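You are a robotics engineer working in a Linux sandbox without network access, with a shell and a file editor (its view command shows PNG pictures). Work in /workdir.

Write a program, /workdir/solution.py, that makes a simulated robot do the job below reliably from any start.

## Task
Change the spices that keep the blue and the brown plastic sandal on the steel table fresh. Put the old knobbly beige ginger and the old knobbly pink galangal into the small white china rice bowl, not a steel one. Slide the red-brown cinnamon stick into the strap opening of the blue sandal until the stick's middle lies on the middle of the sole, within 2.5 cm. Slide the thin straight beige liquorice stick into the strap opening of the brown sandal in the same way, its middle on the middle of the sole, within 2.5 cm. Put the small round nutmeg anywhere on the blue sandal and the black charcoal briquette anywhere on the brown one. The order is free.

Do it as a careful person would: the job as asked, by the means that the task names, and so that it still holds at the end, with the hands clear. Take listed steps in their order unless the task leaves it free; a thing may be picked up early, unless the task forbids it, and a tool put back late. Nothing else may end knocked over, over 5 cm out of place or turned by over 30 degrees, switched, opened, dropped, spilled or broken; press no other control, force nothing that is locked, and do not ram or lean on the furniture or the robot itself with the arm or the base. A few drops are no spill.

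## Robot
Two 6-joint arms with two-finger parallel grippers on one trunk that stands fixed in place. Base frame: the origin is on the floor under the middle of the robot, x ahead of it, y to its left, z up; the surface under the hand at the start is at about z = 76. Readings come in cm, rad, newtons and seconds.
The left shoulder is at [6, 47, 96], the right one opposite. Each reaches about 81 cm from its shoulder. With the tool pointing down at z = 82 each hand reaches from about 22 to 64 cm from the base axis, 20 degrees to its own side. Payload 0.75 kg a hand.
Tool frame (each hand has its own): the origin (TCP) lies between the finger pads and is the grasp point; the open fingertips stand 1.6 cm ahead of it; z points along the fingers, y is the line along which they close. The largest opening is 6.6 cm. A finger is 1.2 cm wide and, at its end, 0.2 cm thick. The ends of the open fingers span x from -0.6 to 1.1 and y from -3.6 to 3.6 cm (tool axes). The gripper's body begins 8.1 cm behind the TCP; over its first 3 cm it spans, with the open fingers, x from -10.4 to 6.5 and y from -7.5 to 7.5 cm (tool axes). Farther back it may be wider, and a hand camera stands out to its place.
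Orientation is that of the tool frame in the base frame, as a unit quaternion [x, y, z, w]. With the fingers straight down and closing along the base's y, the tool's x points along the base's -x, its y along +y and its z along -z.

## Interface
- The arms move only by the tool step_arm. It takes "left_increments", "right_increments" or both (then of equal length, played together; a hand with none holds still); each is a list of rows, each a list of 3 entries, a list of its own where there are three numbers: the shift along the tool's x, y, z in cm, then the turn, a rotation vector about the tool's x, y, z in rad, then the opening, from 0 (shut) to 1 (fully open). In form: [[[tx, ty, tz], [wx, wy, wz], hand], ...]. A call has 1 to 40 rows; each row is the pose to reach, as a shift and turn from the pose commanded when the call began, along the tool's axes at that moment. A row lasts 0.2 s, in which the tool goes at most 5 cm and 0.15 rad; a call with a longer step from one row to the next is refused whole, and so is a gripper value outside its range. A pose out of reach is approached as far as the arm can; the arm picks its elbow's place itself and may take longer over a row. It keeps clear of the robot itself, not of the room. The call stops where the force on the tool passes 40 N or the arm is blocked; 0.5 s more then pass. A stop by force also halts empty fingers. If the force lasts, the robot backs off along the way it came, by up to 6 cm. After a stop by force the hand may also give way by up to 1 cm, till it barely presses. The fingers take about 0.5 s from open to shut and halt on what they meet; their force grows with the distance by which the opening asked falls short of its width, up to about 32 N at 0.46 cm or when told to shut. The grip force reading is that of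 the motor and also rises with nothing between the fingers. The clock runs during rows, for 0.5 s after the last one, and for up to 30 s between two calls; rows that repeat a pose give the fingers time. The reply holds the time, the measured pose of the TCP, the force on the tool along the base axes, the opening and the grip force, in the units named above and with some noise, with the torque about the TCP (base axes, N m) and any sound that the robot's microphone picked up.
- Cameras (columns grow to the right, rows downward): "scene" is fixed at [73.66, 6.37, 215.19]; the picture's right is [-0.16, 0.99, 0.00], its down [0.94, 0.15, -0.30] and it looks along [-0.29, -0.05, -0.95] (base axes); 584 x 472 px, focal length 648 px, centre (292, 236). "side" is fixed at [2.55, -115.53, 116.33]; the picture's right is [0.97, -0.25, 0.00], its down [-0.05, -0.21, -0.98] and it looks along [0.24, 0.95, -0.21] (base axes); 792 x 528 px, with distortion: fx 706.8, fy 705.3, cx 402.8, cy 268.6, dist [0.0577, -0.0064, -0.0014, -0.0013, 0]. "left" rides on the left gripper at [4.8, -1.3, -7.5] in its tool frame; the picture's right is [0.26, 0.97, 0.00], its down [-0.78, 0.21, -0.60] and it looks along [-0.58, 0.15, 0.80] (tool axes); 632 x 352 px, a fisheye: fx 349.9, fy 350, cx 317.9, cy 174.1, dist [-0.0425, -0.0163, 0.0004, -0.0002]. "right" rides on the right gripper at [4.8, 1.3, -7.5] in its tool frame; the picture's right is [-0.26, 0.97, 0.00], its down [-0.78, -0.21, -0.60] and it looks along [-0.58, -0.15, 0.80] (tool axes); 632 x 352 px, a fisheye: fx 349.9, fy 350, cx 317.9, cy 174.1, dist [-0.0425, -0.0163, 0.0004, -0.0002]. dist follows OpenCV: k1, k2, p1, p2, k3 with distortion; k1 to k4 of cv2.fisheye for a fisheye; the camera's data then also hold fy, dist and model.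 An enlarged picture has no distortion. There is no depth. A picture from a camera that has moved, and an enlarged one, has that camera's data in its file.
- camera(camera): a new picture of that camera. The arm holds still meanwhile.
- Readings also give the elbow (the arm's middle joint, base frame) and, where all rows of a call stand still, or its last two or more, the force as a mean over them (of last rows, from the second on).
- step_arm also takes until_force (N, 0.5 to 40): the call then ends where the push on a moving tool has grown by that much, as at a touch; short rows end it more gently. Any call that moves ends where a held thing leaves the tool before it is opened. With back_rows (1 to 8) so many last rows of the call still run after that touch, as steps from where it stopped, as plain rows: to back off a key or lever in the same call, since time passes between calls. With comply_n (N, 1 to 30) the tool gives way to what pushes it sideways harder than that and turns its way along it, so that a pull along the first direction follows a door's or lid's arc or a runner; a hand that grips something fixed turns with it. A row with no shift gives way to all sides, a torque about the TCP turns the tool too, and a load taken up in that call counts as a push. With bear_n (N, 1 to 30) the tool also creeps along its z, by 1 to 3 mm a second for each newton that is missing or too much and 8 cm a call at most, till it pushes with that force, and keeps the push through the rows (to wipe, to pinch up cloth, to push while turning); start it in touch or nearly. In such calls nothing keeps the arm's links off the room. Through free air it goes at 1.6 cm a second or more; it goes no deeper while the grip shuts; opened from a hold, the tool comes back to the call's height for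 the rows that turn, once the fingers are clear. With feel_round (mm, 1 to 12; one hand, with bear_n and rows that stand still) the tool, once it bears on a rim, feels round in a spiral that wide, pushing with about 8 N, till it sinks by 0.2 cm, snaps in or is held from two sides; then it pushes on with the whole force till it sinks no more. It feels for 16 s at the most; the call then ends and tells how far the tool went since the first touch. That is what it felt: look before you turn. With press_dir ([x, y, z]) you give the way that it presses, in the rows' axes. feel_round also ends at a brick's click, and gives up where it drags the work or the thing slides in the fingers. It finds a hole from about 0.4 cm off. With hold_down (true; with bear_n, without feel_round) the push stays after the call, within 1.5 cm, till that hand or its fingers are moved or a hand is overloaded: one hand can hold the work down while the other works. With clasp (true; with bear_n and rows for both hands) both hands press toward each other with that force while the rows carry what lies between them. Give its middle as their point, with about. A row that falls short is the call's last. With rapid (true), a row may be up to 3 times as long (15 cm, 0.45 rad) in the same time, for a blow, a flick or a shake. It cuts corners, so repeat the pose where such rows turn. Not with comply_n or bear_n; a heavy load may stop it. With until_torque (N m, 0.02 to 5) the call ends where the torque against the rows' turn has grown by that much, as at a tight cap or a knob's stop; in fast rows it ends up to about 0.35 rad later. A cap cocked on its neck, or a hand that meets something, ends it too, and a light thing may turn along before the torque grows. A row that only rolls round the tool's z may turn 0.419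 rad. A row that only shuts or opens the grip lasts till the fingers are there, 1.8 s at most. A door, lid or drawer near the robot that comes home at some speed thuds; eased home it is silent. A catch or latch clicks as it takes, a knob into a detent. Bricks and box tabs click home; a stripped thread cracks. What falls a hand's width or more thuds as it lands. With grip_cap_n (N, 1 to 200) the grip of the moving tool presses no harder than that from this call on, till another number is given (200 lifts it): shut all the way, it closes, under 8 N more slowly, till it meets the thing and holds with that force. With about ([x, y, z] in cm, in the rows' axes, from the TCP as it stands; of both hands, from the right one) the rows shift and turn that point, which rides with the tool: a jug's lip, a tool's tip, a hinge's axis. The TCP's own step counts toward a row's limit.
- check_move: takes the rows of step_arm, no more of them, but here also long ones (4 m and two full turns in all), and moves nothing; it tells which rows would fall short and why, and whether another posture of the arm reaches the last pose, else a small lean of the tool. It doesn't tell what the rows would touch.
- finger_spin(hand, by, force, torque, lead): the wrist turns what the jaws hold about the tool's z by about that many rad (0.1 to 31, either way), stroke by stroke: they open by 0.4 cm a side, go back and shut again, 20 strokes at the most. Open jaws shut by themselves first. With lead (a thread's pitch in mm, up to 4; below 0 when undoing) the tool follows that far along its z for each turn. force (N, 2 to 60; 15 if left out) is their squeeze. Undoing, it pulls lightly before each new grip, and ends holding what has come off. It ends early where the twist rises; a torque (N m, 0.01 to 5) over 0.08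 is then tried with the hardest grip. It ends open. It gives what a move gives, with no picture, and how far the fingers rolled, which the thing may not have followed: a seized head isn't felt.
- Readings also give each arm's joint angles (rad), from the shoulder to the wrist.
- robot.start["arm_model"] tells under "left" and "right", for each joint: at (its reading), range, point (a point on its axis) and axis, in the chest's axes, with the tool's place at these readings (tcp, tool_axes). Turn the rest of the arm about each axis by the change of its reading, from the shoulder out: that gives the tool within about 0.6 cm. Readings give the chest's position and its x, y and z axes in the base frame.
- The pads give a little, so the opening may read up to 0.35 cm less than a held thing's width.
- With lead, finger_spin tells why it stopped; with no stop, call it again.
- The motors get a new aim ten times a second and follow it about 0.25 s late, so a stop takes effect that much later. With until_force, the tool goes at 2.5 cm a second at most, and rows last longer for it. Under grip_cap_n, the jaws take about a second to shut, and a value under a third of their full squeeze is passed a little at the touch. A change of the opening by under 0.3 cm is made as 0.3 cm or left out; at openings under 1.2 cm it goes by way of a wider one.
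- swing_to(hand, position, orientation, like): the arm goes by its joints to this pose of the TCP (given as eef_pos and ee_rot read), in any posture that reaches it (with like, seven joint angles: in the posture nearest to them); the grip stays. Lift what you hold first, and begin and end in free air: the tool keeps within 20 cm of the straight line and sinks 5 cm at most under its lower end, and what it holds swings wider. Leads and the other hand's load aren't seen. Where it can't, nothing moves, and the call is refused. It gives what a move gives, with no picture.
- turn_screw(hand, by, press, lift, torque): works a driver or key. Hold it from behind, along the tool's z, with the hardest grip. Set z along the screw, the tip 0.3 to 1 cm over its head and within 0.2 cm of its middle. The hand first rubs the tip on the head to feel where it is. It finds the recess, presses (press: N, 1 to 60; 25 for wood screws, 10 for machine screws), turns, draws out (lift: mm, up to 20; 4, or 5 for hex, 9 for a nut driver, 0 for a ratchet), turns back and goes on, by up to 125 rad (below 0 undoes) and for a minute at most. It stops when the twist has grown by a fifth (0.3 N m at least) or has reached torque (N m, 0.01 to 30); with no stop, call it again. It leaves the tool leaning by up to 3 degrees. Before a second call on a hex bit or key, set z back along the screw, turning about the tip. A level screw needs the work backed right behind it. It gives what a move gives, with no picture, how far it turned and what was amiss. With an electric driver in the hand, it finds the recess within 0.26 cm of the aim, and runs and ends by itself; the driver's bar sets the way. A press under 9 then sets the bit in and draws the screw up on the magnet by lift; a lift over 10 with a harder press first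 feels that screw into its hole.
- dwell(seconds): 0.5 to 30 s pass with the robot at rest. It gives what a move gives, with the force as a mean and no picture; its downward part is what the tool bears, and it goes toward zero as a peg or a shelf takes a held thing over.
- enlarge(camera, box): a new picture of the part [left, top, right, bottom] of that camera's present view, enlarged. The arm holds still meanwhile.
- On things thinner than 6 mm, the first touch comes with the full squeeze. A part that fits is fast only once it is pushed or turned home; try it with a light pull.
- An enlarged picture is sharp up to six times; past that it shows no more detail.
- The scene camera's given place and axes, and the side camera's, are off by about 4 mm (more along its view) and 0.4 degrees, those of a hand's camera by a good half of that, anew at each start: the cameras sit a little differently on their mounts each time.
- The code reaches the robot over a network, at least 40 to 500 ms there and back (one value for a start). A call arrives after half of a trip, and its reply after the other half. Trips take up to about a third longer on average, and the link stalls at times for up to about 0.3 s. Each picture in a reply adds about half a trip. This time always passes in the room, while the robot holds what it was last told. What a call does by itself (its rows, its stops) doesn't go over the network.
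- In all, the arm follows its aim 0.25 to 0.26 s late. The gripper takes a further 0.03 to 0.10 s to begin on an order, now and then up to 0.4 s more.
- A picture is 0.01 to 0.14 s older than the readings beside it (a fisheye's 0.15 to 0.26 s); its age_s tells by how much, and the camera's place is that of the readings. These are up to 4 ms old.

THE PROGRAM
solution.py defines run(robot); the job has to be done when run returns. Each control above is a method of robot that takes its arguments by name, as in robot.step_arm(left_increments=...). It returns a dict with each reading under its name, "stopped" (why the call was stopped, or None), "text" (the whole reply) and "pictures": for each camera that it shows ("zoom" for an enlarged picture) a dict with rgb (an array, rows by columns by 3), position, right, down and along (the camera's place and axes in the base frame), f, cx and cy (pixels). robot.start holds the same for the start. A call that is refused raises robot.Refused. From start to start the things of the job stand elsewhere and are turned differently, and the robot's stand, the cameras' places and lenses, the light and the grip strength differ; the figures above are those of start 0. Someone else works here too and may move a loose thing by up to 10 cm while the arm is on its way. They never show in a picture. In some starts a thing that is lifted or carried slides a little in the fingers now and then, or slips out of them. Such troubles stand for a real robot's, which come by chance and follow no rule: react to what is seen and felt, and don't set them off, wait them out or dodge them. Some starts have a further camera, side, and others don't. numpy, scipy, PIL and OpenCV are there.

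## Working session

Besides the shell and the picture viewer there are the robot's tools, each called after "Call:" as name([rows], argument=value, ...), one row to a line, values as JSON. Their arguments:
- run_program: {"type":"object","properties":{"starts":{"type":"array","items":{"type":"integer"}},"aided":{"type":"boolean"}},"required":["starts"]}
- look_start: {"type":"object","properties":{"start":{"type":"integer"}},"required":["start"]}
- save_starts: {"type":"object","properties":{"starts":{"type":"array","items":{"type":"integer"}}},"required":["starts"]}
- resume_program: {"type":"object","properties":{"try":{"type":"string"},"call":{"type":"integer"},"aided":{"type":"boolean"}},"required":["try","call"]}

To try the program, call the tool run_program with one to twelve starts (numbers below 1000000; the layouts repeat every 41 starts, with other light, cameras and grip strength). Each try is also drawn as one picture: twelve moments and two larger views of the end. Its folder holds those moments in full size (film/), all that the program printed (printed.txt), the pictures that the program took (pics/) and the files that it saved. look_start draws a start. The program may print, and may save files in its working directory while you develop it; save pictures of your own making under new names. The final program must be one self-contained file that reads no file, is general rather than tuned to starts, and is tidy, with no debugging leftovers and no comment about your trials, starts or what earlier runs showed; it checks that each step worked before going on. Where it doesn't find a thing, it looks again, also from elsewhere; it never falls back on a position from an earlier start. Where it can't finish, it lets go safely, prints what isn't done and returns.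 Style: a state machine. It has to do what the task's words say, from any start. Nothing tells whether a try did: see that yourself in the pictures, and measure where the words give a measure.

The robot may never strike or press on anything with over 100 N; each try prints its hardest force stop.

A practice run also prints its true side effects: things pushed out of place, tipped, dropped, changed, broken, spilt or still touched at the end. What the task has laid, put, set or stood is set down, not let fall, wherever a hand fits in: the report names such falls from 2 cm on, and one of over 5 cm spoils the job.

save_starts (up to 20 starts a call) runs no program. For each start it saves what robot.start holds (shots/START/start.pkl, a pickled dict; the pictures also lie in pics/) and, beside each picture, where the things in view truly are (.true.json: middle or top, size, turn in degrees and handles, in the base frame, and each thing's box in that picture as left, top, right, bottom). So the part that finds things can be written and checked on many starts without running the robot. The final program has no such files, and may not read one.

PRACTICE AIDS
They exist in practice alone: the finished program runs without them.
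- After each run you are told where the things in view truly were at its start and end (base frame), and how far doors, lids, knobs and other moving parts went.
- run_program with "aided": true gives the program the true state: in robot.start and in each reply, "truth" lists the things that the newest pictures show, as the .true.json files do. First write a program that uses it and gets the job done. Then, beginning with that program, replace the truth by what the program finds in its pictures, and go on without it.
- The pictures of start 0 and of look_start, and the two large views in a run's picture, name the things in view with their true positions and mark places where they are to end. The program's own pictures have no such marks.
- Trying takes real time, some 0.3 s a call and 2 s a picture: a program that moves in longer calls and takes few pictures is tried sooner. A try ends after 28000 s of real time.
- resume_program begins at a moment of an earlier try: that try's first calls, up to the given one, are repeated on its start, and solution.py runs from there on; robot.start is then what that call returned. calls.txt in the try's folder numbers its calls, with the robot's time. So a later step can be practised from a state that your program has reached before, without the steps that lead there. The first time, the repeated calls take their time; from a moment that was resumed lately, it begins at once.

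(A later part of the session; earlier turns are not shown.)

```bash
cd /workdir; cp solution.py /tmp/solution_026_final.py; cp solution.py dev/solution_026_final.py; cat dev/build.sh; cat src/p4*.py
```

```text
#!/bin/bash
# build.sh truth|dev|final
cd /workdir
case $1 in
 truth) cat src/p[1-4]*.py dev/truth_eyes.py src/p7*.py dev/shim.py > solution.py;;
 dev) cat src/p[1-7]*.py dev/shim.py > solution.py;;
 final) cat src/p[1-7]*.py > solution.py;;
esac
python3 -c "import ast;ast.parse(open('solution.py').read())" && wc -l solution.py


# ------------------------------------------------------------------------------------------------
# Moving a hand
# ------------------------------------------------------------------------------------------------

class Interrupted(Exception):
    """A move did not end as planned: something was in the way, or the load left the fingers."""

    @property
    def is_slip(self):
        return "left the tool" in str(self)


class Hand:
    """Moves one arm along joint paths.

    The joints are soft and have friction, so each is commanded beyond its aim by a lead, which is
    learnt from the readings for either direction.  `arm` and `offset` correct the readings by what
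    the hand's camera has shown; commands go by the uncorrected arm."""

    LEAD = np.radians([[-0.15, -2.6, -0.88, -0.2, -0.3, -0.22], [0.15, -0.24, 0.05, 0.2, 0.15, 0.22]])
    STRETCHED = 0.85  # the elbow's reading below which the arm is nearly straight

    def __init__(self, robot, name):
        self.robot, self.name = robot, name
        self.nominal = Arm(name, robot.start)
        self.correct(np.zeros(6), np.zeros(3))
        self.read(robot.start)
        self.command, self.learnt = self.reading, np.zeros((2, 6))
        self.opening, self.load = FULL_OPENING, None
        self.trail = [self.reading]

    def corrected_arm(self, offset, shift):
        arm = copy.copy(self.nominal)
        arm.shoulder, arm.low, arm.high = arm.shoulder + shift, arm.low + offset, arm.high + offset
        return arm

    def correct(self, offset, shift):
        self.offset, self.arm = offset, self.corrected_arm(offset, shift)

    def read(self, reply):
        self.reading = np.array(reply[f"{self.name}_joint angles"])[JOINTS]
        self.width = reply[f"{self.name}_gripper_width"]

    @property
    def q(self):
        return self.reading + self.offset

    @property
    def pose(self):
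        return self.arm.pose(self.q)

    def leads(self, reading):
        """The leads at which each joint begins to turn backward and forward; the shoulder's grow with its load."""
        pos, _, elbow, wrist = self.nominal.frames(reading)
        lever = norm((0.25 * elbow + 0.55 * wrist + 0.2 * pos - self.nominal.shoulder)[:2])
        return np.sort(self.LEAD * (1, 0.12 + lever / 45.5, 1, 1, 1, 1) + self.learnt, axis=0)

    def send(self, commands, **options):
        """Plays one row for each set of commanded joint angles."""
        origin, axes = self.nominal.pose(self.command)
        pos, rot = self.nominal.pose(commands)
        rows = [[shift.tolist(), twist.tolist(), float(self.opening / FULL_OPENING)]
                for shift, twist in zip((pos - origin) @ axes, rotvec(axes.T @ rot))]
        try:
            reply = self.robot.step_arm(**{f"{self.name}_increments": rows}, **options)
        except self.robot.Refused as refusal:
            raise Interrupted(f"move refused: {refusal}") from refusal
        self.read(reply)
        self.command = self.reading if reply["stopped"] else commands[-1]
        if reply["stopped"]:
            raise Interrupted(reply["stopped"])

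    def align(self):
        """Sends the arm to where it already is, so that its commanded pose is known exactly."""
        command = self.reading + self.leads(self.reading).mean(0)
        pos, rot = self.nominal.pose(command)
        try:
            self.read(self.robot.swing_to(hand=self.name, position=pos.tolist(), like=np.insert(command, 2, 0).tolist(),
                                          orientation=Rotation.from_matrix(rot).as_quat().tolist()))
            self.command = command
        except self.robot.Refused as refusal:
            print(f"the {self.name} arm keeps its commanded pose: {refusal}")

    def follow(self, path, pace=0.7, touching=False):
        """Goes through the joint angles of `path`; pace, one value or one for each, is in cm a row."""
        corners = np.vstack([self.reading, np.atleast_2d(path) - self.offset])
        lines = [joint_line(a, b, 0.25)[1:] for a, b in zip(corners, corners[1:])]
        aims = np.vstack(lines)
        paces = np.repeat(np.broadcast_to(pace, len(lines)), [len(line) for line in lines])
        stalls = 0
        while True:
            try:
                self.play(aims, paces)
                break
            except Interrupted as reason:
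                reached = np.argmin(norm((aims - self.reading) * JOINT_SWEEP))
                self.trail.extend(aims[:reached])
                aims, paces = aims[reached:], np.maximum(paces[reached:], 1.3)
                stalls = stalls + 1 if reached < 2 else 0
                if stalls > 3 or not self.is_friction(reason):
                    raise
        self.trail.extend(aims)
        if not touching:
            moved = aims[-1] - np.vstack([corners[0], aims])[-5:][0]
            share = np.where([moved < 0, moved > 0], 0.7, 0.25) * (np.abs(moved) > 0.003)
            self.learnt = np.clip(self.learnt + share * (aims[-1] - self.reading), -0.015, 0.015)

    def retrace(self, index):
        """Goes back along the hand's own trail to one of its entries."""
        way, self.trail = self.trail[index:], self.trail[:index + 1]
        self.follow(np.array(way[::-1]) + self.offset, 1.2)
        del self.trail[index + 1:]

    def is_friction(self, reason):
        """Near full stretch the joints' friction alone can read as a force that stops the arm."""
        return "force" in str(reason) and self.reading[2] < self.STRETCHED

    def play(self, aims, paces):
        """Adds the leads to the aims and sends them as evenly paced rows."""
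        commands, before = [self.command], self.reading
        lead = np.clip(self.command - before, *self.leads(before))
        for aim in aims:
            lead, before = np.clip(lead + 12 * (aim - before), *self.leads(aim)), aim
            commands.append(aim + lead)
        commands = np.array(commands)
        clock = np.append(0, np.cumsum(self.lengths(commands) / paces + 1e-6))
        ticks = np.append(np.linspace(0, clock[-1], int(clock[-1]) + 2)[1:], clock[-1])
        rows = np.column_stack([np.interp(ticks, clock, column) for column in commands.T])
        for part in np.array_split(rows, (len(rows) + 39) // 40):
            self.send(part)

    def lengths(self, q):
        """The length of each step of a joint path: the tool's shift, or its turn at 32 cm a rad."""
        pos, rot = self.nominal.pose(q)
        turned = norm(rotvec(np.swapaxes(rot[:-1], 1, 2) @ rot[1:]))
        return np.max([norm(np.diff(pos, axis=0)), 32 * turned, 25 * np.abs(np.diff(q, axis=0)).max(1)], 0)

    def miss(self, q):
        """How far the finger tips are from where these joint angles would put them."""
        (pos, rot), (aim_pos, aim_rot) = self.pose, self.arm.pose(q)
        return norm(pos - aim_pos) + 4 * norm(rotvec(rot.T @ aim_rot))

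    def settle(self, q, tolerance=0.25):
        for _ in range(3):
            if self.miss(q) > tolerance:
                self.follow(q)
        if self.miss(q) > tolerance + 1.0:
            raise Interrupted("the hand does not get to its aim")

    def line(self, points, rots):
        """Joint angles for straight moves of the tool through these poses."""
        path = [self.arm.solve(points[0], rots[0])[0][None]]
        for a, b, first, last in zip(points, points[1:], rots, rots[1:]):
            shares = np.linspace(0, 1, int(norm(b - a) / 0.7) + 2)[1:, None]
            turns = Rotation.from_rotvec(shares * rotvec(first.T @ last)).as_matrix()
            path.append(self.arm.solve(a + shares * (b - a), first @ turns)[0])
        return np.vstack(path)

    def touch_down(self, pos, rot, beyond):
        """Sinks to a pose and up to `beyond` cm further in small steps; at a touch it stops and eases off."""
        for count, height in enumerate(np.arange(0.25, -beyond - 0.01, -0.25)):
            sunk = self.sink(pos + height * UP, rot)
            short = self.pose[0][2] - pos[2] - height
            if short > 0.4 or (count and sunk < 0.1 and short > 0.12):
                self.follow(self.arm.solve(self.pose[0] + 0.08 * UP, self.pose[1])[0], touching=True)
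                break

    def sink(self, pos, rot):
        """Makes a small step down, again if a joint that turned back has lifted the hand, and tells how far it sank."""
        for _ in range(3):
            before = self.pose[0][2]
            self.follow(self.arm.solve(pos, rot)[0], 0.5, touching=True)
            if self.pose[0][2] < max(before + 0.05, pos[2] + 0.12):
                break
        return before - self.pose[0][2]

    def grip(self, opening, rows, **options):
        self.opening = min(opening, FULL_OPENING)
        try:
            self.send(np.tile(self.command, (rows, 1)), **options)
        except Interrupted as reason:
            if "force" not in str(reason):
                raise
            self.send(np.tile(self.command, (rows, 1)), **options)

    def open(self, opening):
        self.grip(opening, 2)

    def shut(self, force):
        """Shuts the fingers; the shoulder must not pull upward meanwhile, or they would ride up on a round thing."""
        slack = self.reading[1] + self.leads(self.reading)[:, 1].mean()
        if self.command[1] < slack:
            with contextlib.suppress(Interrupted):
                self.send(np.array([[self.command[0], slack, *self.command[2:]]]))
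        self.grip(0.0, 4, grip_cap_n=force)
```

```bash
cd /workdir; cat src/p7*.py
```

```text
# ------------------------------------------------------------------------------------------------
# The state machine
# ------------------------------------------------------------------------------------------------

class State(enum.Enum):
    START = enum.auto()
    SURVEY = enum.auto()
    CALIBRATE = enum.auto()
    SEARCH = enum.auto()
    CHOOSE = enum.auto()
    MAKE_REACHABLE = enum.auto()
    APPROACH = enum.auto()
    AIM = enum.auto()
    SHOVE = enum.auto()
    GRASP = enum.auto()
    CARRY = enum.auto()
    CHECK_GOAL = enum.auto()
    RELOCATE = enum.auto()
    PLACE = enum.auto()
    CONFIRM = enum.auto()
    PUT_BACK = enum.auto()
    LET_GO = enum.auto()
    WITHDRAW = enum.auto()
    FINISHED = enum.auto()


def in_place(thing, things, tolerance):
    """Whether a thing lies where the task wants it; a stick may be off by the tolerance."""
    goal = things.get(GOAL[thing.name])
    if goal is None:
        return False
    if thing.name in ROOTS:
        return in_bowl(thing, goal)
    if thing.name in STICKS:
        return norm(thing.xy - goal.xy) < tolerance and is_threaded(thing, goal)
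    return sole_gap(goal, thing.x, thing.y) < -0.8


class Job:
    """Each state is a method of the same name that does its step, checks it and names the next state."""

    TRIES, DOUBTS, LOOKS, MISHAPS = 8, 4, 8, 30
    TOLERANCE, AIMED_AT = 2.5, 1.7  # for the sticks: the task's, and that with a margin for the cameras
    HARD = 15.0  # the cost of a carry from which its sandal is rather drawn nearer, and later pushed back
    BEFORE = {"liquorice": ("galangal",), "brown sandal": ("galangal", "liquorice"),
              "charcoal": ("galangal", "liquorice", "brown sandal"),
              "cinnamon": ("ginger",), "blue sandal": ("ginger", "cinnamon"),
              "nutmeg": ("ginger", "cinnamon", "blue sandal")}

    def __init__(self, robot):
        self.hands = {name: Hand(robot, name) for name in ("left", "right")}
        self.eyes = Eyes(robot, self.hands)
        self.things, self.last_known, self.homes = {}, {}, {}
        self.tries, self.doubts, self.failed_grasps, self.stuck = Counter(), Counter(), defaultdict(list), set()
        self.sought, self.looks, self.mishaps, self.calibrated, self.relocations = [], [], 0, False, 0
        self.machines = self.plan = self.name = self.hand = None

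    def run(self):
        state = State.START
        while state is not State.FINISHED:
            try:
                state = getattr(self, state.name.lower())()
            except Interrupted as reason:
                print(f"{state.name.lower()} interrupted: {reason}")
                state = self.after_mishap(state, reason)
        undone = self.undone(self.TOLERANCE)
        print("not done: " + ", ".join(undone) if undone else "all six things are in place")

    def after_mishap(self, state, reason):
        self.mishaps += 1
        if self.mishaps > self.MISHAPS and state in (State.LET_GO, State.WITHDRAW):
            return State.FINISHED
        if state in (State.APPROACH, State.GRASP):
            self.note_failed_grasp()
        if self.hand.load is not None and state is not State.PUT_BACK and not reason.is_slip:
            return State.PUT_BACK
        return State.LET_GO

    # What the states share

    @property
    def thing(self):
        return self.things[self.name]

    def undone(self, tolerance):
        """The sandals that are yet to be pushed back, and the things that are not in place."""
        sandals = [n for n in self.homes if n not in self.things or abs(self.way_home(n)) > 1.6 * tolerance]
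        return sandals + [n for n in GOAL if n not in self.things
                          or not in_place(self.things[n], self.things, tolerance)]

    def way_home(self, name):
        """How far toward its toe a sandal would have to slide to lie where it lay before it was drawn nearer."""
        return self.things[name].to_local(self.homes[name])[0] if name in self.homes else 0.0

    def missing(self):
        return [n for n in Eyes.ORDER if n not in self.things]

    def map_machines(self):
        self.machines = Space(self.eyes.wheel[0] - TABLE_EDGE_FROM_WHEEL)
        self.machines.add_machine(PRESS, self.eyes.wheel)
        self.machines.add_machine(SHAVER, self.eyes.wheel + SHAVER_FROM_WHEEL)
        self.machines.add_machine({"boxes": [PLATFORM]}, (0, 0))

    def space(self, hand, without=None, parked=True, things=None):
        """The free space of a hand, without the thing it is to carry; the other one is parked or stays as it is."""
        space, things = copy.deepcopy(self.machines), things or self.things
        other, = (h for h in self.hands.values() if h is not hand)
        space.add_arm(other.arm, self.park_angles(other) if parked else other.q)
        for name, thing in things.items():
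            if (name != without or name in SANDALS) and not in_bowl(thing, things.get("bowl")):
                space.add_thing(thing)
        return space

    def planner(self, name, hands=None, things=None):
        hands, things = hands or self.hands.values(), things or self.things
        return Planner([h.arm for h in hands], {h.name: self.space(h, name, things=things) for h in hands}, things,
                       self.failed_grasps[name])

    def plan_shove(self, sandal, way):
        later = [self.planner(sandal.name, things=shoved(self.things, sandal, share * way)) for share in (0.5, 1)]
        return self.planner(sandal.name).shove(sandal, way, later)

    def adopt(self, plan):
        """Goes on with a plan; without one, the chosen thing waits till something else has changed."""
        if plan is None:
            self.stuck.add(self.name)
            return State.CHOOSE
        self.plan, self.hand, self.relocations = plan, self.hands[plan.arm.name], 0
        self.tries[self.name] += 1
        return State.APPROACH

    def note_failed_grasp(self):
        if self.plan:
            _, rots = self.plan.grasp.route(self.thing)
            self.failed_grasps[self.name].append((self.hand.name, self.thing.xy, rots[0]))

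    @staticmethod
    def park_angles(hand):
        side = -hand.arm.sign
        return hand.arm.solve(np.array([24, 43 * side, 103.0]), turn(2, side * np.radians(60)) @ FINGERS_DOWN)[0]

    def travel(self, hand, goal, space):
        """Moves through free space, the slower the less room there is.  Tells whether there was a way."""
        opening = hand.opening if hand.load is None else hand.width
        path = Wayfinder(space, hand.arm, opening, hand.load).find(hand.q, goal)
        if path is not None:
            room = ndimage.minimum_filter1d(space.clearance(hand.arm, path, opening, hand.load), 9)
            hand.follow(path, np.clip(0.7 + 0.7 * room, 0.8, 3.5 if hand.load is None else 2.2))
        return path is not None

    def travel_to_best(self, hand, poses, merits, space):
        """Goes to the best of some poses to which there is a way, and gives its number or None."""
        merits = merits - 0.002 * merits.max(initial=0) * norm((poses - hand.q) * JOINT_SWEEP)
        return next((i for i in np.argsort(-merits)[:5] if self.travel(hand, poses[i], space)), None)

    def free_poses(self, hand, space):
        """Joint angles, drawn at random, that hold the hand in free air over the table."""
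        (low, high), height = table_area(self.eyes.wheel), travel_height(hand.load)
        x, y, z, yaw, pitch = np.random.default_rng(2).uniform(
            (low[0] - 6 if hand.load is None else low[0] + EDGE_MARGIN, low[1], height, -np.pi, -0.5),
            (*high, height + (14 if hand.load is None else 2), np.pi, 0.5), (12000, 5)).T
        q, ok = hand.arm.solve(np.column_stack([x, y, z]), turn(2, yaw) @ turn(1, pitch) @ FINGERS_DOWN)
        q = q[ok & (hand.arm.strain(q) < 0.2)]
        return q[space.clearance(hand.arm, q, FULL_OPENING, hand.load) > 3][:500]

    def park(self, hand, parked=True):
        goal = self.park_angles(hand)
        if hand.miss(goal) > 3 and not self.travel(hand, goal, self.space(hand, None, parked)):
            hand.retrace(0)
        hand.trail = [hand.reading]

    def holds(self):
        return 0.45 * self.thing.shape.width < self.hand.width < self.plan.grasp.opening - 0.15

    def descend(self, points, rots, press):
        """Follows a route from its hover to its first pose and presses on by so many cm."""
        hand = self.hand
        close = points[0] + 0.6 * (points[1] - points[0]) / norm(points[1] - points[0])
        path = hand.line(np.vstack([close, points[1:]]), rots)[::-1]
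        hand.follow(path, 0.9)
        hand.settle(path[-1])
        hand.touch_down(points[0], rots[0], press)

    def others(self):
        return {name: thing for name, thing in self.things.items() if name != self.name}

    def has_changed(self, scene, things, matches):
        """Whether a thing has left its place; one that only a hand's camera had shown has then to be found anew."""
        gone = self.eyes.changes(scene, things, matches)
        self.things.update({name: replace(things[name], sure=False) for name in gone if things[name].faint})
        return bool(gone)

    def replan_place(self, limit=np.inf):
        """Finds a place at the goal for the grasp that the hand has.  Tells whether there is one."""
        planner = self.planner(self.name, [self.hand])
        for wide in (False, True):
            places = places_for(self.thing, self.things, wide)
            cost, place = planner.best_place(self.hand.arm, self.thing, self.plan.grasp, places, limit)
            if cost < limit:
                limit, self.plan = cost, replace(self.plan, place=place, is_stop=False)
        return np.isfinite(limit)

    # The states

    def start(self):
        """Finds the machines and takes both hands out of the scene camera's view."""
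        if not self.eyes.find_machines():
            print("the machines on the table are not to be seen, so the arms stay where they are")
            return State.FINISHED
        self.map_machines()
        for hand in self.hands.values():
            self.hand = hand
            hand.align()
            self.park(hand, parked=False)
        self.eyes.find_machines()
        self.map_machines()
        return State.SURVEY

    def survey(self):
        """Finds all things with the scene camera."""
        self.last_known.update(self.things)
        self.things = self.eyes.survey(self.things, lenient=len(self.looks) >= self.LOOKS)
        if not self.calibrated:
            return State.CALIBRATE
        if self.missing() != self.sought:
            self.sought, self.looks = self.missing(), []
        return State.SEARCH if self.sought and len(self.looks) < self.LOOKS else State.CHOOSE

    def calibrate(self):
        """Shows the things to each hand's camera from two sides, to learn where that hand truly is."""
        self.calibrated = True
        marks = np.vstack([np.zeros((0, 3))] + [landmarks(thing) for thing in self.things.values()])
        for hand in self.hands.values():
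            self.hand, space = hand, self.space(hand)
            poses = self.free_poses(hand, space)
            shown = self.eyes.would_show(hand, poses, marks, self.machines)
            worth, fresh = np.ones(len(marks)), np.ones(len(poses))
            for _ in range(2):
                best = self.travel_to_best(hand, poses, fresh * (shown @ worth), space)
                if best is not None:
                    self.eyes.observe(hand, self.things, (4.5, 1.5))
                    worth *= 1 - 0.6 * shown[best]
                    fresh *= np.clip(norm(poses[:, 3:] - poses[best, 3:]), 0.2, 1)
            self.park(hand)
        return State.SURVEY

    def search(self):
        """Looks for missing things with a hand's camera, first where they were or where the scene camera is blind."""
        missing, spots = self.missing(), grid(*table_area(self.eyes.wheel), 2.5)
        spots = np.column_stack([spots, np.full(len(spots), SOLE + 1)])
        hints = [known[n] for known in (self.last_known, self.eyes.guesses) for n in missing if n in known]
        if set(missing) & set(ROOTS) - set(self.last_known):
            hints += [self.things[s] for s in SANDALS if s in self.things]
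        worth = 1.2 - self.machines.sight_is_free(spots, self.eyes.scene_position)
        worth += 0.5 * self.eyes.scene().burnt_out(spots)
        worth *= self.machines.distance(spots) > 0
        worth *= 1 + sum(10 * np.exp(-norm(spots[:, :2] - hint.xy) ** 2 / 200) for hint in hints)
        worth *= np.prod([1 - 0.8 * shown for shown, _ in self.looks], 0)
        options = []
        for hand in self.hands.values():
            space = self.space(hand)
            poses = self.free_poses(hand, space)
            shown = self.eyes.would_show(hand, poses, spots, self.machines)
            fresh = np.prod([ramp(norm(hand.arm.pose(poses)[0] - was), 0, 15) for _, was in self.looks], 0)
            options.append((hand, space, poses, shown, fresh * (shown @ worth)))
        self.hand, space, poses, shown, merits = max(options, key=lambda option: option[-1].max(initial=0))
        best = self.travel_to_best(self.hand, poses, merits, space)
        if best is None or not shown[best].any():
            self.looks.append((np.zeros(len(spots)), self.hand.pose[0]))
        else:
            view, _ = self.eyes.observe(self.hand, self.things)
            self.looks.append((shown[best] * ~view.burnt_out(spots), self.hand.pose[0]))
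            self.things.update(self.eyes.seek(view, missing, self.things, spots[shown[best] > 0, :2]))
        return State.WITHDRAW

    def choose(self):
        """Plans the next carry, or the push that takes a sandal back to its place."""
        waiting = [n for n in self.undone(self.AIMED_AT) if n in self.things and GOAL.get(n, n) in self.things
                   and self.tries[n] < self.TRIES and n not in self.stuck]
        ready = [n for n in waiting if not set(self.BEFORE.get(n, ())) & set(waiting)]
        if not ready or self.mishaps > self.MISHAPS:
            return State.FINISHED
        self.name = ready[0]
        if self.name in SANDALS:
            return self.adopt(self.plan_shove(self.thing, self.way_home(self.name)))
        self.plan = self.planner(self.name).plan(self.thing)
        return self.adopt(self.plan) if self.plan and self.plan.cost < self.HARD else State.MAKE_REACHABLE

    def make_reachable(self):
        """Plans to draw a sandal toward the robot, if that makes a hard carry from it or to it much easier."""
        for sandal in (self.things[n] for n in SANDALS if n in self.things and self.name in self.BEFORE[n]
                       and self.tries[n] < self.TRIES // 2):
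            for way in self.way_home(sandal.name) - np.sign(sandal.axis[0]) * np.array([9.5, 7.0, 4.5]):
                shove = abs(way) > 3 and self.plan_shove(sandal, way)
                after = shoved(self.things, sandal, way)
                eased = shove and self.planner(self.name, things=after).plan(after[self.name])
                if eased and (self.plan is None or eased.cost < self.plan.cost - 4):
                    self.name = sandal.name
                    return self.adopt(shove)
        return self.adopt(self.plan)

    def approach(self):
        """Takes the open hand to where it hovers before the grasp."""
        hand = self.hand
        hover = hand.line(*self.plan.grasp.route(self.thing))[-1]
        hand.opening = self.plan.grasp.opening
        if not self.travel(hand, hover, self.space(hand, self.name)):
            self.note_failed_grasp()
            return State.WITHDRAW
        hand.settle(hover, 0.4)
        return State.AIM

    def aim(self):
        """Finds the thing with the hand's camera and makes sure that nothing has moved meanwhile.

        In doubt the table is surveyed again; where survey after survey bears the thing out, that is trusted."""
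        view, matches = self.eyes.observe(self.hand, self.things)
        match = matches[self.name] = near(view, self.thing, self.things.values(), 2.0, pull=0.025)
        unseen = not match.found and self.name not in SANDALS  # of a sandal, only one end shows from so close
        wary = self.doubts[self.name] < self.DOUBTS
        if wary and (self.has_changed(self.eyes.scene(), self.things, matches) or unseen):
            if unseen and not match.refutes:
                self.note_failed_grasp()
            self.doubts[self.name] += 1
            self.tries[self.name] -= 1
            return State.WITHDRAW
        self.doubts[self.name] = 0
        if match.found:
            self.things[self.name] = match.thing
        return State.SHOVE if self.name in SANDALS else State.GRASP

    def shove(self):
        """Slides a sandal along its length by pushing on the edge of its strap."""
        hand, sandal, way = self.hand, self.thing, self.plan.way
        points, rots = self.plan.grasp.route(sandal)
        self.homes.setdefault(self.name, sandal.xy)
        self.descend(points, rots, 0.0)
        end = points[0] + (way + np.sign(way) * self.plan.grasp.gap) * sandal.axis
        hand.follow(hand.line([points[0], end], rots), 0.5, touching=True)
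        self.things = shoved(self.things, sandal, way)
        hand.follow(hand.line(*self.plan.grasp.route(self.thing)))
        self.stuck.clear()
        return State.WITHDRAW

    def grasp(self):
        """Goes down round the thing, shuts the fingers and lifts it."""
        hand, thing = self.hand, self.thing
        points, rots = self.plan.grasp.route(thing)
        self.descend(points, rots, 0.75 if self.name in STICKS else 0.0)
        hand.shut(thing.shape.squeeze)
        if not self.holds():
            self.note_failed_grasp()
            hand.open(self.plan.grasp.opening)
            hand.follow(hand.line(points, rots))
            self.things[self.name] = replace(thing, sure=False)
            return State.WITHDRAW
        hand.load, self.plan.picked_at = self.plan.grasp.load(thing), len(hand.trail) - 1
        if self.plan.is_nudge:
            hand.follow(hand.line([points[0], points[0] + 0.8 * UP], rots))
            return State.PLACE
        hand.follow(hand.line(points, rots), 0.8)
        return State.CARRY if self.holds() else State.LET_GO

    def carry(self):
        """Takes the thing to where the hand hovers before setting it down."""
        hand = self.hand
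        hover = hand.line(*self.plan.place.route(self.thing, self.plan.grasp))[-1]
        if not self.travel(hand, hover, self.space(hand, self.name)):
            self.note_failed_grasp()
            return State.PUT_BACK
        hand.settle(hover, 0.4)
        return State.CHECK_GOAL if self.holds() else State.LET_GO

    def check_goal(self):
        """Makes sure that nothing has moved meanwhile, and fits the place to the goal as the hand sees it."""
        others, goal = self.others(), self.things[GOAL[self.name]]
        (view, matches), scene = self.eyes.observe(self.hand, others), self.eyes.scene()
        if not self.relocations and (self.has_changed(scene, others, matches) or not (
                self.plan.is_stop or stands_still([view, scene], goal, others.values()))):
            return State.RELOCATE
        match = near(view, goal, others.values(), 1.5, 0.15, pull=0.06)
        if match.quality > 0.55 and not self.plan.is_stop:
            self.plan.place, self.things[goal.name] = self.plan.place.moved(goal, match.thing), match.thing
        return State.PLACE

    def relocate(self):
        """Holds the thing aside, surveys the table again and finds a new place for it."""
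        hand, space = self.hand, self.space(self.hand, self.name)
        self.relocations += 1
        spots = grid(self.plan.place.pos[:2] - 12, self.plan.place.pos[:2] + 12, 4)
        poses = self.free_poses(hand, space)
        hidden = self.eyes.would_hide(hand, poses, np.column_stack([spots, np.full(len(spots), SOLE)]))
        self.travel_to_best(hand, poses, 1 - hidden.mean(1), space)
        self.last_known.update(self.things)
        self.things = {**self.eyes.survey(self.things, held=self.name), self.name: self.thing}
        if GOAL[self.name] not in self.things:
            return State.PUT_BACK
        if not self.replan_place():
            planner = self.planner(self.name, [hand])
            cost, stop = planner.best_place(hand.arm, self.thing, self.plan.grasp, planner.stops(self.thing))
            if not np.isfinite(cost):
                return State.PUT_BACK
            self.plan = replace(self.plan, place=stop, is_stop=True)
        return State.CARRY

    def place(self):
        """Sets the thing down, or slides it in, lets go and leaves."""
        hand, thing, place = self.hand, self.thing, self.plan.place
        points, rots = place.route(thing, self.plan.grasp)
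        steps = 2 if self.plan.is_nudge else len(points)
        self.descend(points[:steps], rots[:steps], 0.0 if self.name in ROOTS and not self.plan.is_stop else 0.75)
        hand.open(max(release_opening(thing), hand.width + 1.2))
        hand.load = None
        self.things[self.name] = place.expected(thing, self.others().values())
        hand.follow(hand.line(points, rots), 0.8)
        return State.CONFIRM

    def confirm(self):
        """Looks with the hand's camera whether the thing lies where it was set down."""
        match = near(self.eyes.from_hand(self.hand), self.thing, self.things.values(), 2.5, np.pi / 2)
        if match.is_clear:
            self.things[self.name] = match.thing
        self.stuck.clear()
        return State.WITHDRAW

    def put_back(self):
        """Takes the thing back, the way it came, to where it was picked up."""
        self.hand.retrace(self.plan.picked_at)
        return State.LET_GO

    def let_go(self):
        """Opens the hand after a step that failed; what it held has to be found anew."""
        hand = self.hand
        if hand.load is not None:
            x, y, _ = hand.pose[0]
            self.things[self.name], hand.load = replace(self.thing, x=x, y=y, sure=False), None
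        hand.open(max(hand.width + 1.5, 3.0) if hand.opening == 0 else hand.opening)
        return State.WITHDRAW

    def withdraw(self):
        """Takes the hand out of the scene camera's view."""
        self.park(self.hand)
        self.hand.align()
        return State.SURVEY


def run(robot):
    Job(robot).run()
```

```bash
cd /workdir; dev/build.sh dev; cat dev/shim.py; cat dev/sm.py; cat dev/lg.py
```

```text
2365 solution.py


# ---- development only: a record of all calls ----
import pickle as _pickle, time as _time, traceback as _traceback


class _Recorder:
    def __init__(self, robot):
        self.robot, self.start, self.Refused, self.log, self.count, self.job = robot, robot.start, robot.Refused, [], 0, None
        self.keep('start', {}, robot.start)

    def keep(self, call, args, reply):
        d = {k: v for k, v in reply.items() if k not in ('pictures', 'text')}
        d['pictures'] = {c: {k: v for k, v in p.items() if k != 'rgb'} for c, p in reply.get('pictures', {}).items()}
        d.update(call=call, args=args, index=self.count, state=getattr(self, 'state', None))
        if self.job:
            j = self.job
            d.update(name=j.name, things={n: vars(t) for n, t in j.things.items()},
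                     loads={n: h.load for n, h in j.hands.items()}, offsets={n: np.r_[h.offset, h.arm.shoulder - h.nominal.shoulder] for n, h in j.hands.items()},
                     before={n: (h.command, h.learnt.copy()) for n, h in j.hands.items()})
        self.log.append(d)
        self.count += 1
        return reply

    def __getattr__(self, name):
        if name not in ('step_arm', 'camera', 'enlarge', 'dwell', 'check_move', 'swing_to'):
        return lambda **a: self.keep(name, a, getattr(self.robot, name)(**a))


def run(robot):
    rec = _Recorder(robot)
    out = open('states.txt', 'w')
    for s in State:
        f = getattr(Job, s.name.lower(), None)
        if f and not hasattr(f, 'plain'):
            def wrapped(self, f=f, s=s):
                rec.state, t0 = s.name, _time.process_time()
                nxt = None
                try:
                    nxt = f(self)
                    return nxt
                finally:
                    h = self.hand
                    clock = [d['clock'] for d in rec.log if 'clock' in d][-1]
                    line = '%d t%.0f cpu%.1f %s->%s %s' % (rec.count - 1, clock, _time.process_time() - t0, s.name, nxt and nxt.name, self.name)
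                    if h:
                        line += ' %s %s w%.2f' % (h.name[0], h.arm.pose(h.q)[0].round(1), h.width)
                    if s.name == 'CHOOSE' and self.plan and nxt and nxt.name == 'APPROACH':
                        line += ' cost %.1f stop %s' % (self.plan.cost, self.plan.is_stop)
                    print(line, file=out, flush=True)
            wrapped.plain = f
            setattr(Job, s.name.lower(), wrapped)
    try:
        rec.job = Job(rec)
        rec.job.run()
    except Exception:
        _traceback.print_exc(file=out)
        print(_traceback.format_exc()[-1200:])
    finally:
        out.close()
        _pickle.dump(rec.log, open('log.pkl', 'wb'))
"""Short account of recorded runs: sm.py folder..."""
exec(open('/workdir/dev/vt.py').read())
AB={'START':'','SURVEY':'s','CALIBRATE':'cal','SEARCH':'SEARCH','CHOOSE':'','APPROACH':'a','AIM':'i','GRASP':'g','CARRY':'c','CHECK_GOAL':'k','RELOCATE':'RELOC','PLACE':'p','CONFIRM':'','PUT_BACK':'BACK','LET_GO':'LETGO','WITHDRAW':'','SHOVE':'SHOVE','MAKE_REACHABLE':'REACH'}
for f in sys.argv[1:]:
    L=pickle.load(open(f+'/log.pkl','rb')); out=''
    for l in open(f+'/states.txt'):
        w=l.split()
        if '->' not in l or not w[0].isdigit(): continue
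        a,b=w[3].split('->')
        if a=='CHOOSE': out+=' | %s %s%s%s '%(w[0],w[4][:3],(':'+w[5]+w[-3]) if b=='APPROACH' else ':'+b,'*' if w[-1]=='True' else '')
        out+=AB.get(a,a)+('!' if b=='None' else '')
    print(f.split('/')[-1],out)
    if not L[0].get('truth'): continue
    T={}; take(T,L[0]['truth']); P=dict(T); o=''
    for d in L[1:]:
        if d.get('truth'):
            take(T,d['truth'])
            for n,t in T.items():
                m=norm(t.xy-P[n].xy)
                if n!=d.get('name') and m>.5 or n in SANDALS+('bowl',) and m>.5: o+=' [%d %s %s %s %.1f]'%(d['index'],d['state'][:5],(d['name'] or '')[:3],n[:3],m)
                if m>.5: P[n]=t
    K={n:Thing(**t) for n,t in L[-1]['things'].items()}
    print('    moved:',o); print('    sticks',[T[GOAL[n]].to_local(T[n].xy).round(1).tolist() for n in STICKS],'belief',[K[GOAL[n]].to_local(K[n].xy).round(1).tolist() for n in STICKS if n in K and GOAL[n] in K],'on sole',[round(float(sole_gap(T[GOAL[n]],*T[n].xy)),1) for n in('nutmeg','charcoal')],'bowl',[round(float(norm(T[n].xy-T['bowl'].xy)),1) for n in ROOTS])
import sys,pickle,numpy as np
np.set_printoptions(precision=2,suppress=True,linewidth=200)
L=pickle.load(open(sys.argv[1]+'/log.pkl','rb'))
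for d in L[int(sys.argv[2]):int(sys.argv[3])+1]:
    if d['call']=='step_arm':
        k=[k for k in d['args'] if k.endswith('increments')][0]; h=k.split('_')[0]; rows=d['args'][k]
        print(d['index'],d['state'],h[0],len(rows),'last',np.round(rows[-1][0],1),'pos',np.array(d[h+'_eef_pos']),'F',np.round(d[h+'_ft_force'],0),'w',d[h+'_gripper_width'],d[h+'_gripper_force'],'q',np.round(d[h+'_joint angles'],2)[[0,1,3,4,5,6]],(d['stopped'] or '')[:60])
    else: print(d['index'],d['state'],d['call'],d['args'])
```

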